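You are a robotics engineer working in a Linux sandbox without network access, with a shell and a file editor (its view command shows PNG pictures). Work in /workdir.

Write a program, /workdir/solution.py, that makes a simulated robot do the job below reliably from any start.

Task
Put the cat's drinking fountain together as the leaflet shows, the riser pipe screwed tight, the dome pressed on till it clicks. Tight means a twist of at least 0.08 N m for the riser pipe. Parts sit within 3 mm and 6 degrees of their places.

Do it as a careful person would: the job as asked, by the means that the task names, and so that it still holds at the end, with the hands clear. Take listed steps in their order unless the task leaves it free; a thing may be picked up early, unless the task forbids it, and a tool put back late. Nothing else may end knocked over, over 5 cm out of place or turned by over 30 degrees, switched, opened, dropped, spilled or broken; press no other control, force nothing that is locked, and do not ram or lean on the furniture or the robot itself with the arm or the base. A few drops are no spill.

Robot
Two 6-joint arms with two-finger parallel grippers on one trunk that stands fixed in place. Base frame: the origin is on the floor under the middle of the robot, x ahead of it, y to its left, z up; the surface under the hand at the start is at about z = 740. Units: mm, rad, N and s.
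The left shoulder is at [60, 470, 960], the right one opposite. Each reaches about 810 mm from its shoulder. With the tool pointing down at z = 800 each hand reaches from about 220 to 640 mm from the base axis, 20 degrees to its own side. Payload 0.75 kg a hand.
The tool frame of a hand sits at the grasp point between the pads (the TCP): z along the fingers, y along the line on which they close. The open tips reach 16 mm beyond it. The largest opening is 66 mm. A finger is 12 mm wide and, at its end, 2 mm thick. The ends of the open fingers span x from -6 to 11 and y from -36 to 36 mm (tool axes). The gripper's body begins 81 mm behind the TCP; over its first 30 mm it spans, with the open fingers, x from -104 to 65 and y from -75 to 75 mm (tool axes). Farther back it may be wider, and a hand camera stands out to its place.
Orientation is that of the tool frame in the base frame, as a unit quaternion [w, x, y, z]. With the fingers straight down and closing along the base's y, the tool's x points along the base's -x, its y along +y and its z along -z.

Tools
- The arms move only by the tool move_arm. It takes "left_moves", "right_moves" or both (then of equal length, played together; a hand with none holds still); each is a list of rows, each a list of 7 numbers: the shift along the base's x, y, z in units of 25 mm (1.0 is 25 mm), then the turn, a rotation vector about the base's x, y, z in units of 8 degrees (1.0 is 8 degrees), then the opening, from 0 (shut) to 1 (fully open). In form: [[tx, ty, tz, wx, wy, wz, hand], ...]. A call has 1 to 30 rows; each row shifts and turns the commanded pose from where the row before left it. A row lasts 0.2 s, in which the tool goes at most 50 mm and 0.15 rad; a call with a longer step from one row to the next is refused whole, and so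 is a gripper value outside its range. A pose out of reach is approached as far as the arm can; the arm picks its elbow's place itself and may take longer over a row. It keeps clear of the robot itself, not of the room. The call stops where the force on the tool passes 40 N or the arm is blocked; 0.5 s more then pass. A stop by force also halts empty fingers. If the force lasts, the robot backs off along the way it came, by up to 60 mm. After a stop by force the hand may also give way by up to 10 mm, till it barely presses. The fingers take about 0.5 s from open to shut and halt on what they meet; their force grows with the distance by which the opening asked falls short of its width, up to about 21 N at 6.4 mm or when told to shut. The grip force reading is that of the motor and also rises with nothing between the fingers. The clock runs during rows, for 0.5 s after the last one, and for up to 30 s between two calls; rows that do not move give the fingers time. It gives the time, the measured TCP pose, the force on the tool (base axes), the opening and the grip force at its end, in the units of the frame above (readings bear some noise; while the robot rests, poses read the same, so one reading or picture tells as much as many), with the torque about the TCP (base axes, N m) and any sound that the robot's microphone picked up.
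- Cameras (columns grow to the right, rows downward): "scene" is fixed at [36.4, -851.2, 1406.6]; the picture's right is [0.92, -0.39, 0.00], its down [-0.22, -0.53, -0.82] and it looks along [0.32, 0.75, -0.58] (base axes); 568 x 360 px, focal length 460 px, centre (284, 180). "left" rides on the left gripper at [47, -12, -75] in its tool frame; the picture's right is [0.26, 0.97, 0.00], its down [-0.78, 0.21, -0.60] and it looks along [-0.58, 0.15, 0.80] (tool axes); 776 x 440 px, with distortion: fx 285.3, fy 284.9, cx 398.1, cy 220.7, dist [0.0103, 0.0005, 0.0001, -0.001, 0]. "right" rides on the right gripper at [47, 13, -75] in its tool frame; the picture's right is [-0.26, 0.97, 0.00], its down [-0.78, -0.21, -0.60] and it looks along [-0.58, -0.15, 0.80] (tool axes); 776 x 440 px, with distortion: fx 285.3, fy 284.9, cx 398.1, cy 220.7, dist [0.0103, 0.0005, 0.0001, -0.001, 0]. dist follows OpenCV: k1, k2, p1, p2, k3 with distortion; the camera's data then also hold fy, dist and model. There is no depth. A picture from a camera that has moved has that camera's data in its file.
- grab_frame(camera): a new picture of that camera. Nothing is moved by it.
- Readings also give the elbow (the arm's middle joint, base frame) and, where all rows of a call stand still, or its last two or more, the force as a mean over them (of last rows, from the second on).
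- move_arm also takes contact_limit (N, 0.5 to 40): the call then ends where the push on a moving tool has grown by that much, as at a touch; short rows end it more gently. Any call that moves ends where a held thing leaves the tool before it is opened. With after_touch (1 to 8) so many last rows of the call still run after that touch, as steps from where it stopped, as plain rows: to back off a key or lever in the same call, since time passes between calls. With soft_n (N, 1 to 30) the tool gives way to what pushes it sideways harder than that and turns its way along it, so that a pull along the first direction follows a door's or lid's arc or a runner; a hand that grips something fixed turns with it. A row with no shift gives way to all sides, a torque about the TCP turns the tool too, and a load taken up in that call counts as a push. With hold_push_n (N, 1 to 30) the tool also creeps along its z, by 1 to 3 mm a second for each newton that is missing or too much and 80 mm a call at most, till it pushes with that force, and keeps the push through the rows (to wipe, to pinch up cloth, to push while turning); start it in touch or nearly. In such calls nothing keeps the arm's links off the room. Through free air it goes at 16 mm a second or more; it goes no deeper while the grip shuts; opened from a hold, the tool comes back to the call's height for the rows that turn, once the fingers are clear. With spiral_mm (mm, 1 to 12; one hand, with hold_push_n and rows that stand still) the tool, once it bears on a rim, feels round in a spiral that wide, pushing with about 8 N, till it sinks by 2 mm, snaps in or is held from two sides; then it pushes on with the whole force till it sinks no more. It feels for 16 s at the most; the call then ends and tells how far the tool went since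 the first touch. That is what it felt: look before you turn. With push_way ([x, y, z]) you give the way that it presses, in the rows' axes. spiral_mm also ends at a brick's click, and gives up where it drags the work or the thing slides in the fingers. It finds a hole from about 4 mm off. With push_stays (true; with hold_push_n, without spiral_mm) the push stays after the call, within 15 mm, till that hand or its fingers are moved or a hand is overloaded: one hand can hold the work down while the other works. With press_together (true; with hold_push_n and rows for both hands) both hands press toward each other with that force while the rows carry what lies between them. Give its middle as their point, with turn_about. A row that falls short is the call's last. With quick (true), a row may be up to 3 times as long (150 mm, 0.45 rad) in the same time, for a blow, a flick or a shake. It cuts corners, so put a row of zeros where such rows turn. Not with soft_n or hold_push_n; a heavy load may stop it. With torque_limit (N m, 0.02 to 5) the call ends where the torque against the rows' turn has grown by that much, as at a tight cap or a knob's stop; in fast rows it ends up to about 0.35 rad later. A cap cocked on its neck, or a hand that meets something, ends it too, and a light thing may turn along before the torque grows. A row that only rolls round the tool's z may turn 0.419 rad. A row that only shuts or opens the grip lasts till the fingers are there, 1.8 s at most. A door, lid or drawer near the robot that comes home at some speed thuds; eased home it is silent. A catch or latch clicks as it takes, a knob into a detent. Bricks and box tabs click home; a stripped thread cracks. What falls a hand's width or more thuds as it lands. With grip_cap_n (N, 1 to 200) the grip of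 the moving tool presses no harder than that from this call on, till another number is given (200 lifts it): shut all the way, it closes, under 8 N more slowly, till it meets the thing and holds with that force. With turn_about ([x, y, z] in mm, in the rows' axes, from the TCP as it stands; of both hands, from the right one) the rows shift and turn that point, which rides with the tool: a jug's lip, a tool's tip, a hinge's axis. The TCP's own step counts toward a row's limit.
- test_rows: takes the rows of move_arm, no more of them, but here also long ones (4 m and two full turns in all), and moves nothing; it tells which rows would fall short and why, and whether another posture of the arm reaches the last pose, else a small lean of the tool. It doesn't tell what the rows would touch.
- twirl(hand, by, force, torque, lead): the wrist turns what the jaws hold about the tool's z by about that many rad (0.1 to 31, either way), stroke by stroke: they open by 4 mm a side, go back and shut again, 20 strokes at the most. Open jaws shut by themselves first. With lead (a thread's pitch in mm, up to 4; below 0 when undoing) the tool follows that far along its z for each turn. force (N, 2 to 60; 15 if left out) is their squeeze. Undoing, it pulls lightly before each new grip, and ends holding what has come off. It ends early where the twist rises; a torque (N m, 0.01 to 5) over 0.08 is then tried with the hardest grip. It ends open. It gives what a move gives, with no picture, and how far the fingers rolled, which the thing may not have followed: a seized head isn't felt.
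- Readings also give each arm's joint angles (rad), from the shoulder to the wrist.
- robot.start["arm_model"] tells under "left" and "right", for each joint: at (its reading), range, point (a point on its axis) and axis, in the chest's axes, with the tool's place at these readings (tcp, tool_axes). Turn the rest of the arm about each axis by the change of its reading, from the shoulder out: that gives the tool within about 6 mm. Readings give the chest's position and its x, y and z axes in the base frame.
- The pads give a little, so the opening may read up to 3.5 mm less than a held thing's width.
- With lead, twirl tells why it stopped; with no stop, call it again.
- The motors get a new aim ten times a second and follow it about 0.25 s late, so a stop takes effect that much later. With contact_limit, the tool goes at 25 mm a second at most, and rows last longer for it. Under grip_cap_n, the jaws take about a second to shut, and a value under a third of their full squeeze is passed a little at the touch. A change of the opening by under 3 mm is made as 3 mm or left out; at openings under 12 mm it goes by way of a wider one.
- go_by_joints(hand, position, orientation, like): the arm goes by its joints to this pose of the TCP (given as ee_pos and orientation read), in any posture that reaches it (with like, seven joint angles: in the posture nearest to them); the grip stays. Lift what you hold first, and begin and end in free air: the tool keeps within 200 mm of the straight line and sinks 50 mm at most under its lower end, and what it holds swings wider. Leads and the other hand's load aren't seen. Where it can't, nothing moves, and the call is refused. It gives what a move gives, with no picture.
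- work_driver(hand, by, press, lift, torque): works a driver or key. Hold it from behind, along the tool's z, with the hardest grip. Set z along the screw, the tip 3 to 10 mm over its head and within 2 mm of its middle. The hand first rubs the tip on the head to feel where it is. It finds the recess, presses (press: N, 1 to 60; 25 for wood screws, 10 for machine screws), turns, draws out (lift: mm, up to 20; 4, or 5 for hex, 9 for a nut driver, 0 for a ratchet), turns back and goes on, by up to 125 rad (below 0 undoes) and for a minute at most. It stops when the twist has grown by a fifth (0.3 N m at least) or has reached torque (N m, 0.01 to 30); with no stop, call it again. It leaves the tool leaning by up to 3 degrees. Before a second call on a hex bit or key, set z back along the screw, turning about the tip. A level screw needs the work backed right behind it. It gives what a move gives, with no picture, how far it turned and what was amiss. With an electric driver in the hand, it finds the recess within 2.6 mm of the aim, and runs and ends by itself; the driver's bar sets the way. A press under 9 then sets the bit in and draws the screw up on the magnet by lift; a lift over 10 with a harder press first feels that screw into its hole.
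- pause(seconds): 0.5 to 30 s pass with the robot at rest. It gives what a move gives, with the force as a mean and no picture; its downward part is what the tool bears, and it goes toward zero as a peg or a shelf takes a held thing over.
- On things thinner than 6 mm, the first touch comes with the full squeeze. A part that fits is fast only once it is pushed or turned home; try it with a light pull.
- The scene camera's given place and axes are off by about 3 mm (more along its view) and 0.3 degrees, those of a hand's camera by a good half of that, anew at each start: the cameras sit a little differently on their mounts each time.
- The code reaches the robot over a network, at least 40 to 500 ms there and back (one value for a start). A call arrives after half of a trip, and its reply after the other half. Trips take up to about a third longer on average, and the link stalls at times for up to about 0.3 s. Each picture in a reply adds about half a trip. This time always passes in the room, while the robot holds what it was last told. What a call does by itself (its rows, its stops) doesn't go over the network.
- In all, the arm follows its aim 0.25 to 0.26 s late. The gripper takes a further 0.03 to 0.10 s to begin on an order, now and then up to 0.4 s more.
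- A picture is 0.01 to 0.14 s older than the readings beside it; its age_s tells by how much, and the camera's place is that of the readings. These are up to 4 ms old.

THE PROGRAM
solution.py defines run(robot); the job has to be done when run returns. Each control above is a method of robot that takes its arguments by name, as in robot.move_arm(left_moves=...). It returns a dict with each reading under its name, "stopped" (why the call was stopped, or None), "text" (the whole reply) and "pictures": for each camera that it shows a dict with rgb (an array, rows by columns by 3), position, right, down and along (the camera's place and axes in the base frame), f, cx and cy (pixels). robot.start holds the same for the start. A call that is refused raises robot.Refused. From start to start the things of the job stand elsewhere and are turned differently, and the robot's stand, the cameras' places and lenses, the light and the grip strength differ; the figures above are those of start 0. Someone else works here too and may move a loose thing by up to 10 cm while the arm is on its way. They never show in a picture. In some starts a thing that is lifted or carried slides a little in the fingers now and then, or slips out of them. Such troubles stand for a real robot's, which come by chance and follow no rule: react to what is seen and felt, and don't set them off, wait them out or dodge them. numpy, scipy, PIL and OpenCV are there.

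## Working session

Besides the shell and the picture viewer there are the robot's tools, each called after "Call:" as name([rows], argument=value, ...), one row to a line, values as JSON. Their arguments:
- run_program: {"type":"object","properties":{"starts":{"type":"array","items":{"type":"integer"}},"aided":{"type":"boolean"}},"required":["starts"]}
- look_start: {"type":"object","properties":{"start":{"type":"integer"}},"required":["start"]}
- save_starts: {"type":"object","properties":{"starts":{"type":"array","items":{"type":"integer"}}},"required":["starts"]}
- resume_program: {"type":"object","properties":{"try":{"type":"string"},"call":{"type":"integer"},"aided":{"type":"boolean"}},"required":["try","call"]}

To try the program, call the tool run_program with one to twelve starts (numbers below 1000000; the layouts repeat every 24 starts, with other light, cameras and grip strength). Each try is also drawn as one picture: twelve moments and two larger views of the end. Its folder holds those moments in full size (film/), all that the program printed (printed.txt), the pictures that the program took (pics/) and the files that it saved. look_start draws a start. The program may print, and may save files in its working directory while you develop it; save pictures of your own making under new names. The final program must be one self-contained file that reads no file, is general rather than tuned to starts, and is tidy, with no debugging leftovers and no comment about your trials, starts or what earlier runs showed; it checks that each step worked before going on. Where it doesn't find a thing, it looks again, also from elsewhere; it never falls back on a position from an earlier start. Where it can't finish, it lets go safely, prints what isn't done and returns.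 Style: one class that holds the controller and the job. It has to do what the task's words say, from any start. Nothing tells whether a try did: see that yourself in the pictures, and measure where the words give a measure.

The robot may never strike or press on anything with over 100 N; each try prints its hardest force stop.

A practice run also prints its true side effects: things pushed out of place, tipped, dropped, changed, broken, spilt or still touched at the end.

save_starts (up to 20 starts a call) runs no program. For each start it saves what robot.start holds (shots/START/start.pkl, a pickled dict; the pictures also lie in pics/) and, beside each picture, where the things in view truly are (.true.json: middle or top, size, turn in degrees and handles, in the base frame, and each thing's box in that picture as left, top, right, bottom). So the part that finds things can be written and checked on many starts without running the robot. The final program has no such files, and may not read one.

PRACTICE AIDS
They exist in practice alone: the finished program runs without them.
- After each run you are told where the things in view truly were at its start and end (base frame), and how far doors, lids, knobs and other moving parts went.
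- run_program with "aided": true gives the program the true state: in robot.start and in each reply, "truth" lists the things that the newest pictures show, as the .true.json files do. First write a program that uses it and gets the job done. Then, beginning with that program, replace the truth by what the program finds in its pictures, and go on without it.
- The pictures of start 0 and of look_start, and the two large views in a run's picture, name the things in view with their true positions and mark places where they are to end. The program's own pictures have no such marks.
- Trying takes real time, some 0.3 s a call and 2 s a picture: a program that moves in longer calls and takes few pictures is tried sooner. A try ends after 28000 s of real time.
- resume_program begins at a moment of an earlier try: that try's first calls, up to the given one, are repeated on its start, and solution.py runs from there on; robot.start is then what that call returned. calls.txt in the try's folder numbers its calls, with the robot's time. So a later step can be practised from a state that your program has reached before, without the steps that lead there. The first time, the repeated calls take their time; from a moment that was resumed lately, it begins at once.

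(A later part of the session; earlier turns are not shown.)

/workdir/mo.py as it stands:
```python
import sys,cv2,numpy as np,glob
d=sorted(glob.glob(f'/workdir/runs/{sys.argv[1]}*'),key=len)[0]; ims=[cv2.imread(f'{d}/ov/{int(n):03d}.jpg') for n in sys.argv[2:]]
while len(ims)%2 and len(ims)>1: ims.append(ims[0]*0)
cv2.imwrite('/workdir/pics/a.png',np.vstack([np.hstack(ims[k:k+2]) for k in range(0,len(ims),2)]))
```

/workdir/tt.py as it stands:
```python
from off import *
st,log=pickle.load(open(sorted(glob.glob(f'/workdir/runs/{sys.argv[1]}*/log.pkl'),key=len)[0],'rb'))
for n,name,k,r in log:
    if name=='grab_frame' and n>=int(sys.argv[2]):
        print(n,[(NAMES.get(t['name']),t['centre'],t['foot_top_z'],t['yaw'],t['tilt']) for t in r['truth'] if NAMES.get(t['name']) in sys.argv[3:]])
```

View /workdir/pics/a.png

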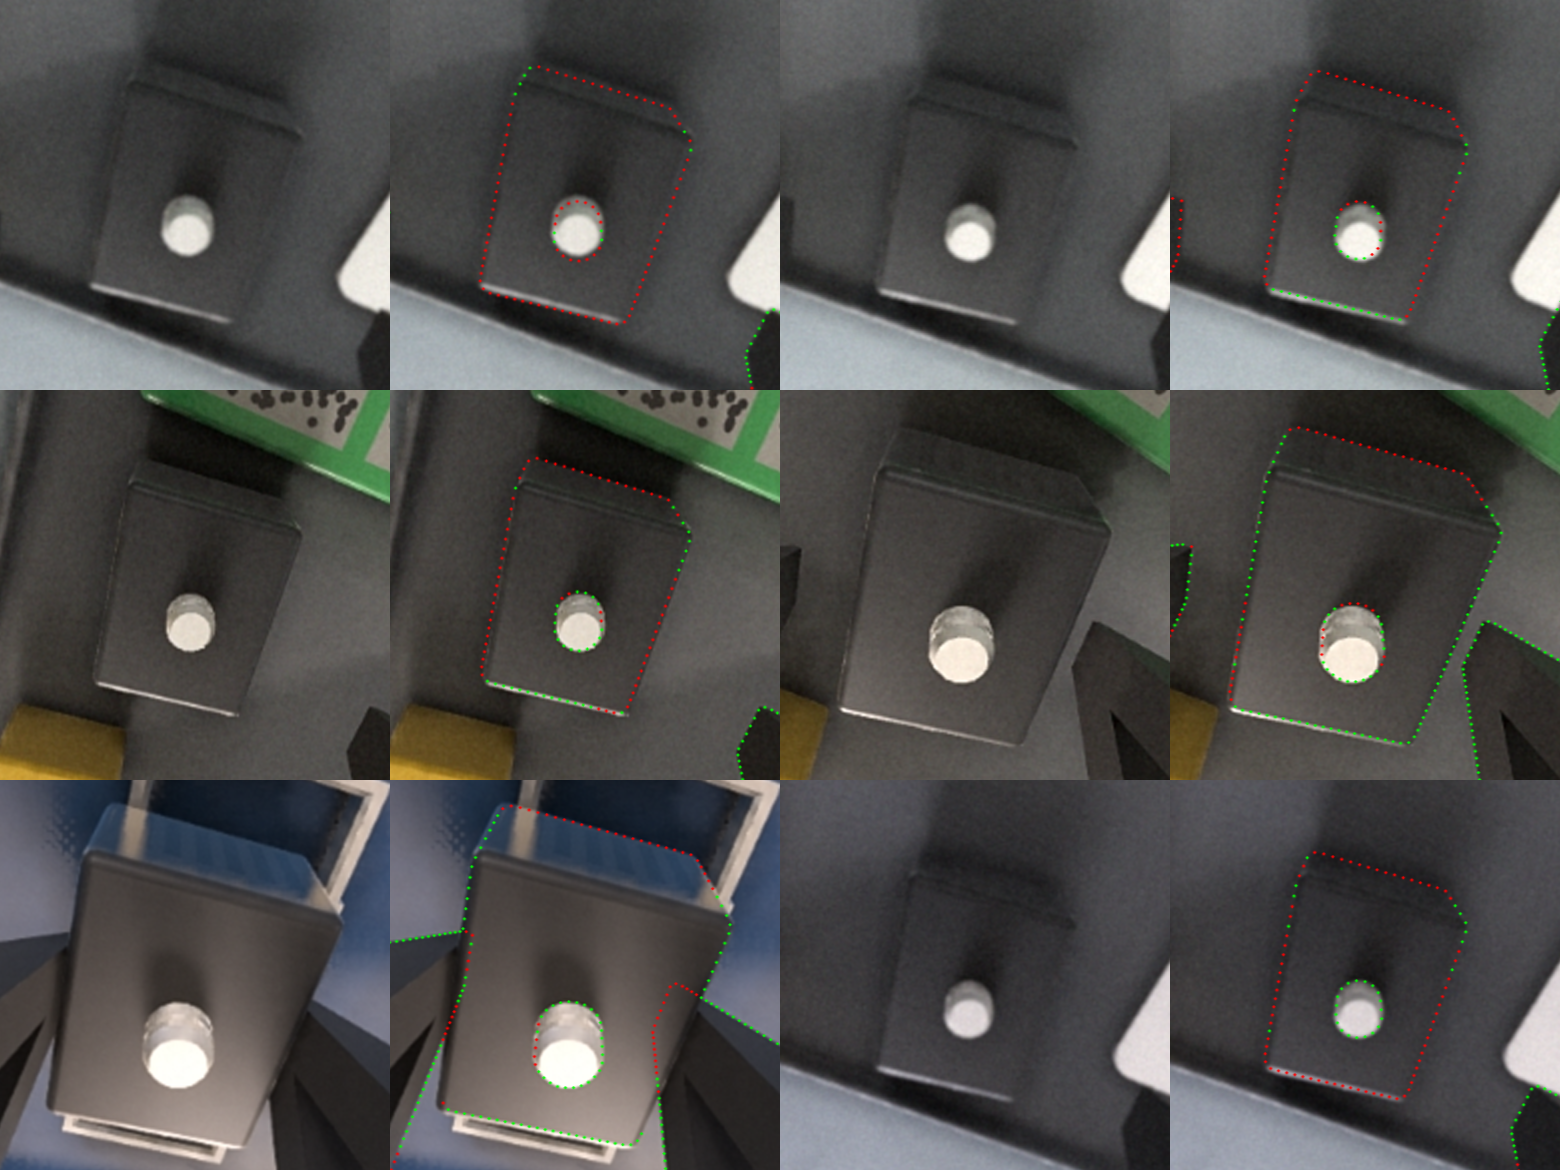

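```bash
cd /workdir; sed -n '/=== basin/,/\[62\]/p' runs/032_start9/log.txt | cut -c1-170; OMP_NUM_THREADS=1 python tt.py 032_start9 36 pump basin | head -12;  python mo.py 032_start9 37 51 53 58
```

```text
=== basin at call 21, t 42.1
   [22] left at [290.2 398.8 987.6] miss [ 0.2 -1.2 -2.4  0.1  0.2  0.1] gap 0.0 F [-0.7, -0.8, 1.0] t 45.6 
   [23] right at [453.1 -53.8 851.1] miss [ 1.8 -0.8  2.1 -0.1  0.1 -0.2] gap 66.0 F [-8.9, -10.4, -0.4] t 50.6 
   [24] right saw basin:296/0.73 S 5 cam [ 0.1 -0.3 -0.4 -0.1  0.2 -0. ]
   [25] right at [449.8 -34.5 850.9] miss [ 1.5  0.3  1.9 -0.  -0.1 -0.5] gap 66.0 F [-10.1, -11.2, -0.4] t 56.5 
   [26] right saw basin:314/0.75 S 1 cam [ 0.  -0.   0.1 -0.   0.  -0. ]
   [27] right at [450.6 -34.4 821.1] miss [ 2.5  1.   3.2  0.3 -0.5 -0.4] gap 36.0 F [2.4, 1.7, 2.6] t 59.1 
   [28] right saw basin:292/0.65 S 1 cam [-0.   0.1  0.1 -0.  -0.1  0. ]
   [29] right at [448.2 -34.9 805.7] miss [ 0.3  0.5  1.8  0.1 -0.1  0.2] gap 36.0 F [2.2, 2.1, 2.1] t 61.6 
   [30] right at [446.9 -34.9 805.2] miss [-1.   0.5  1.2  0.1  0.1  0.1] gap 36.0 F [-6.5, -7.7, 0.6] t 63.1 
   [31] right grip 0 gap 3.8 32.6
   [32] right at [244.4  -3.7 802.7] miss [ 7.6 -6.8 -2.  -0.7 -0.3 -0.2] gap 4.1 F [9.0, 4.8, -1.4] t 70.1 
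   [33] right at [229.2   6.  803.5] miss [-7.7  3.2 -1.4  0.3 -0.1  0.3] gap 4.1 F [-1.3, -10.4, -4.6] t 71.4 
   [34] right grip 30 gap 29.8 0.1
   [35] right at [215.7  12.5 848.8] miss [-1.4 -1.7 -1.8 -0.1  0.1  0.1] gap 29.8 F [-0.3, -0.5, -3.7] t 74.6 
   [36] right at [298.2 -27.6 899.7] miss [-0.9 -0.  -0.3  0.2 -0.1  0.4] gap 65.8 F [-0.2, 0.9, 3.4] t 78.3 
   [37] right saw basin:328/0.92 S 3 cam [ 0.1 -0.3  1.1  0.   0.1 -0. ]
      truth basin [305.0, -35.0, 771.0] [740.0, 802.0] -99.0 0 err [-8.1  7.5 -0. ] 0.8
      truth pump [485.0, 124.0, 764.0] [744.0, 785.0] -82.0 0 err [-2.2 -7.8 -1.1] -0.4
=== pump at call 37, t 78.3
   plan pump left cost 24 lean 0.0 seat [0. 0. 6.] 3.14 room 18.2 25.4
   [38] right at [ 289.  -399.3  990.1] miss [-0.9  0.7  0.6 -0.1  0.1  0.4] gap 65.8 F [4.5, 1.8, 1.7] t 85.7 
   [39] left at [486.3 112.4 825.4] miss [ 3.  -0.   5.6 -0.2 -0.4  0.3] gap 66.0 F [2.1, -1.7, 2.1] t 90.6 
   [40] left saw deck:255/0.98 foam 1:43/1.00 S 3 cam [-0.7 -1.  -0.8 -0.  -0.   0. ]
   [40] left saw pump:99/0.63 S 2 cam [ 0.   0.1  0.2 -0.1  0.   0. ]
   [41] left at [485.6 111.5 791.6] miss [ 1.9 -0.5  3.3 -0.3 -0.4  0.3] gap 52.1 F [-3.6, 3.4, 1.7] t 93.3 
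   [42] left saw deck:193/0.89 foam 1:34/1.00 pump:130/0.81 S 4 cam [-0.1 -0.   0.  -0.1  0.1  0. ]
   [43] left at [486.7 111.5 778. ] miss [ 3.  -0.7  3.2 -0.2 -0.5  0. ] gap 52.1 F [0.8, -0.3, 2.8] t 95.7 
   [44] left at [485.5 112.4 775.7] miss [ 1.8  0.2  0.9 -0.1 -0.4  0. ] gap 52.1 F [3.3, -3.1, 0.1] t 97.2 
   [45] left at [484.9 112.5 775.7] miss [ 1.2  0.4  0.9 -0.  -0.2  0. ] gap 52.1 F [-0.4, 0.3, 0.2] t 98.7 
   [46] left grip 0 gap 35.0 32.3
   [47] left at [485.2 110.8 799.4] miss [ 0.9 -1.8 -1.5 -0.3  0.   0.1] gap 35.0 F [1.6, -1.2, -3.7] t 101.9 
   [48] left at [485.7 110.2 826.8] miss [ 0.5 -0.6 -2.6  0.2  0.2 -0. ] gap 35.0 F [-0.5, -0.2, -4.4] t 103.8 
   [49] left saw deck:265/0.97 foam 1:50/1.00 pump:107/0.95 S 3 cam [-0.1  0.3 -0.2  0.   0.   0. ]
      truth basin [305.0, -35.0, 771.0] [740.0, 802.0] -99.0 0 err [-7.8  7.3 -0. ] 0.7
      truth pump [488.0, 122.0, 815.0] [795.0, 836.0] -82.0 0 err [-2.3 -7.8 -0.8] -0.4
=== put pump at call 49, t 103.8
   [50] left at [296.7 -33.  811.9] miss [ 0.  -1.6  3.  -0.3  0.  -0.2] gap 35.0 F [1.4, -1.8, 1.9] t 109.4 
   [51] left saw pump:107/0.87 S 1 cam [ 0.  0.  0. -0.  0. -0.]
    tuck pump 10 0
   [52] left at [296.  -28.2 800.9] miss [ 1.9  0.8  0.5 -0.1  0.2  0.4] gap 35.0 F [5.5, -9.9, -3.5] t 112.0 
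   [53] left saw pump:108/0.81 S 0 cam [-0. -0. -0. -0.  0. -0.]
   [54] left at [294.8 -28.7 791.8] miss [ 0.7  0.5  1.3 -0.  -0.1  0.2] gap 35.0 F [-0.7, 3.8, 4.7] t 114.8 
   [55] left at [289.6 -24.2 790.9] miss [-2.   1.8  0.5  0.4  0.1  0.1] gap 35.0 F [4.8, -8.3, -1.5] t 116.7 
   [56] left at [293.5 -30.2 787.3] miss [-3.   1.   2.6  0.3  0.2 -0.3] gap 35.0 F [-5.6, 9.8, 3.3] t 119.2 
   [57] left at [296.1 -33.7 787.2] miss [-0.3 -2.5  6.1 -0.2 -0.2 -0.2] gap 35.0 F [-5.0, 6.8, 4.8] t 121.1 
   [58] left saw pump:108/0.67 S 1 cam [-0. -0. -0. -0.  0. -0.]
      pump off seat [ 0.4 -2.8  8.1 -0.1 -0.6  0.3]
   [59] left at [296.6 -34.1 793.2] miss [ 0.2 -0.1  0.1  0.   0.   0. ] gap 35.0 F [-0.6, -0.2, -4.6] t 123.8 
    tuck pump 10 1
   [60] left at [299.5 -30.1 800.8] miss [ 0.2 -0.2  0.4 -0.1  0.2 -0.2] gap 35.0 F [3.3, -6.7, -3.5] t 125.9 
   [61] left saw pump:107/0.86 S 1 cam [ 0.  0.  0.  0. -0.  0.]
   [62] left at [300.6 -30.5 792.3] miss [ 1.2 -0.6  1.6 -0.1  0.1  0.4] gap 35.0 F [-0.1, -0.3, 1.8] t 128.6 
37 [('basin', [305.0, -35.0, 771.0], [740.0, 802.0], -99.0, 0), ('pump', [485.0, 124.0, 764.0], [744.0, 785.0], -82.0, 0)]
40 [('basin', [305.0, -35.0, 771.0], [740.0, 802.0], -99.0, 0), ('pump', [485.0, 124.0, 764.0], [744.0, 785.0], -82.0, 0)]
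42 [('basin', [305.0, -35.0, 771.0], [740.0, 802.0], -99.0, 0), ('pump', [485.0, 124.0, 764.0], [744.0, 785.0], -82.0, 0)]
49 [('basin', [305.0, -35.0, 771.0], [740.0, 802.0], -99.0, 0), ('pump', [488.0, 122.0, 815.0], [795.0, 836.0], -82.0, 0)]
51 [('basin', [305.0, -35.0, 771.0], [740.0, 802.0], -99.0, 0), ('pump', [302.0, -24.0, 802.0], [781.0, 822.0], -98.0, 1)]
53 [('basin', [305.0, -35.0, 771.0], [740.0, 802.0], -99.0, 0), ('pump', [302.0, -21.0, 791.0], [765.0, 816.0], -98.0, 12)]
58 [('basin', [305.0, -35.0, 771.0], [740.0, 802.0], -99.0, 0), ('pump', [301.0, -25.0, 777.0], [756.0, 798.0], -98.0, 1)]
61 [('basin', [305.0, -35.0, 771.0], [740.0, 802.0], -99.0, 0), ('pump', [302.0, -22.0, 790.0], [764.0, 816.0], -98.0, 13)]
66 [('basin', [305.0, -35.0, 771.0], [740.0, 802.0], -99.0, 0), ('pump', [308.0, -20.0, 777.0], [756.0, 798.0], -98.0, 1)]
69 [('basin', [305.0, -35.0, 771.0], [740.0, 802.0], -99.0, 0), ('pump', [301.0, -21.0, 790.0], [765.0, 816.0], -99.0, 11)]
74 [('basin', [305.0, -35.0, 771.0], [740.0, 802.0], -99.0, 0), ('pump', [300.0, -24.0, 777.0], [756.0, 798.0], -98.0, 1)]
77 [('basin', [305.0, -35.0, 771.0], [740.0, 802.0], -99.0, 0), ('pump', [303.0, -22.0, 790.0], [764.0, 816.0], -98.0, 13)]
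```

```bash
cd /workdir && wc -l src/*.py
```

```text
  175 src/a_geometry.py
  145 src/b_shapes.py
  246 src/c_vision.py
  310 src/k_class.py
  122 src/m_motion.py
  150 src/p_job.py
  247 src/q_parts.py
   34 src/z_run.py
 1429 total
```

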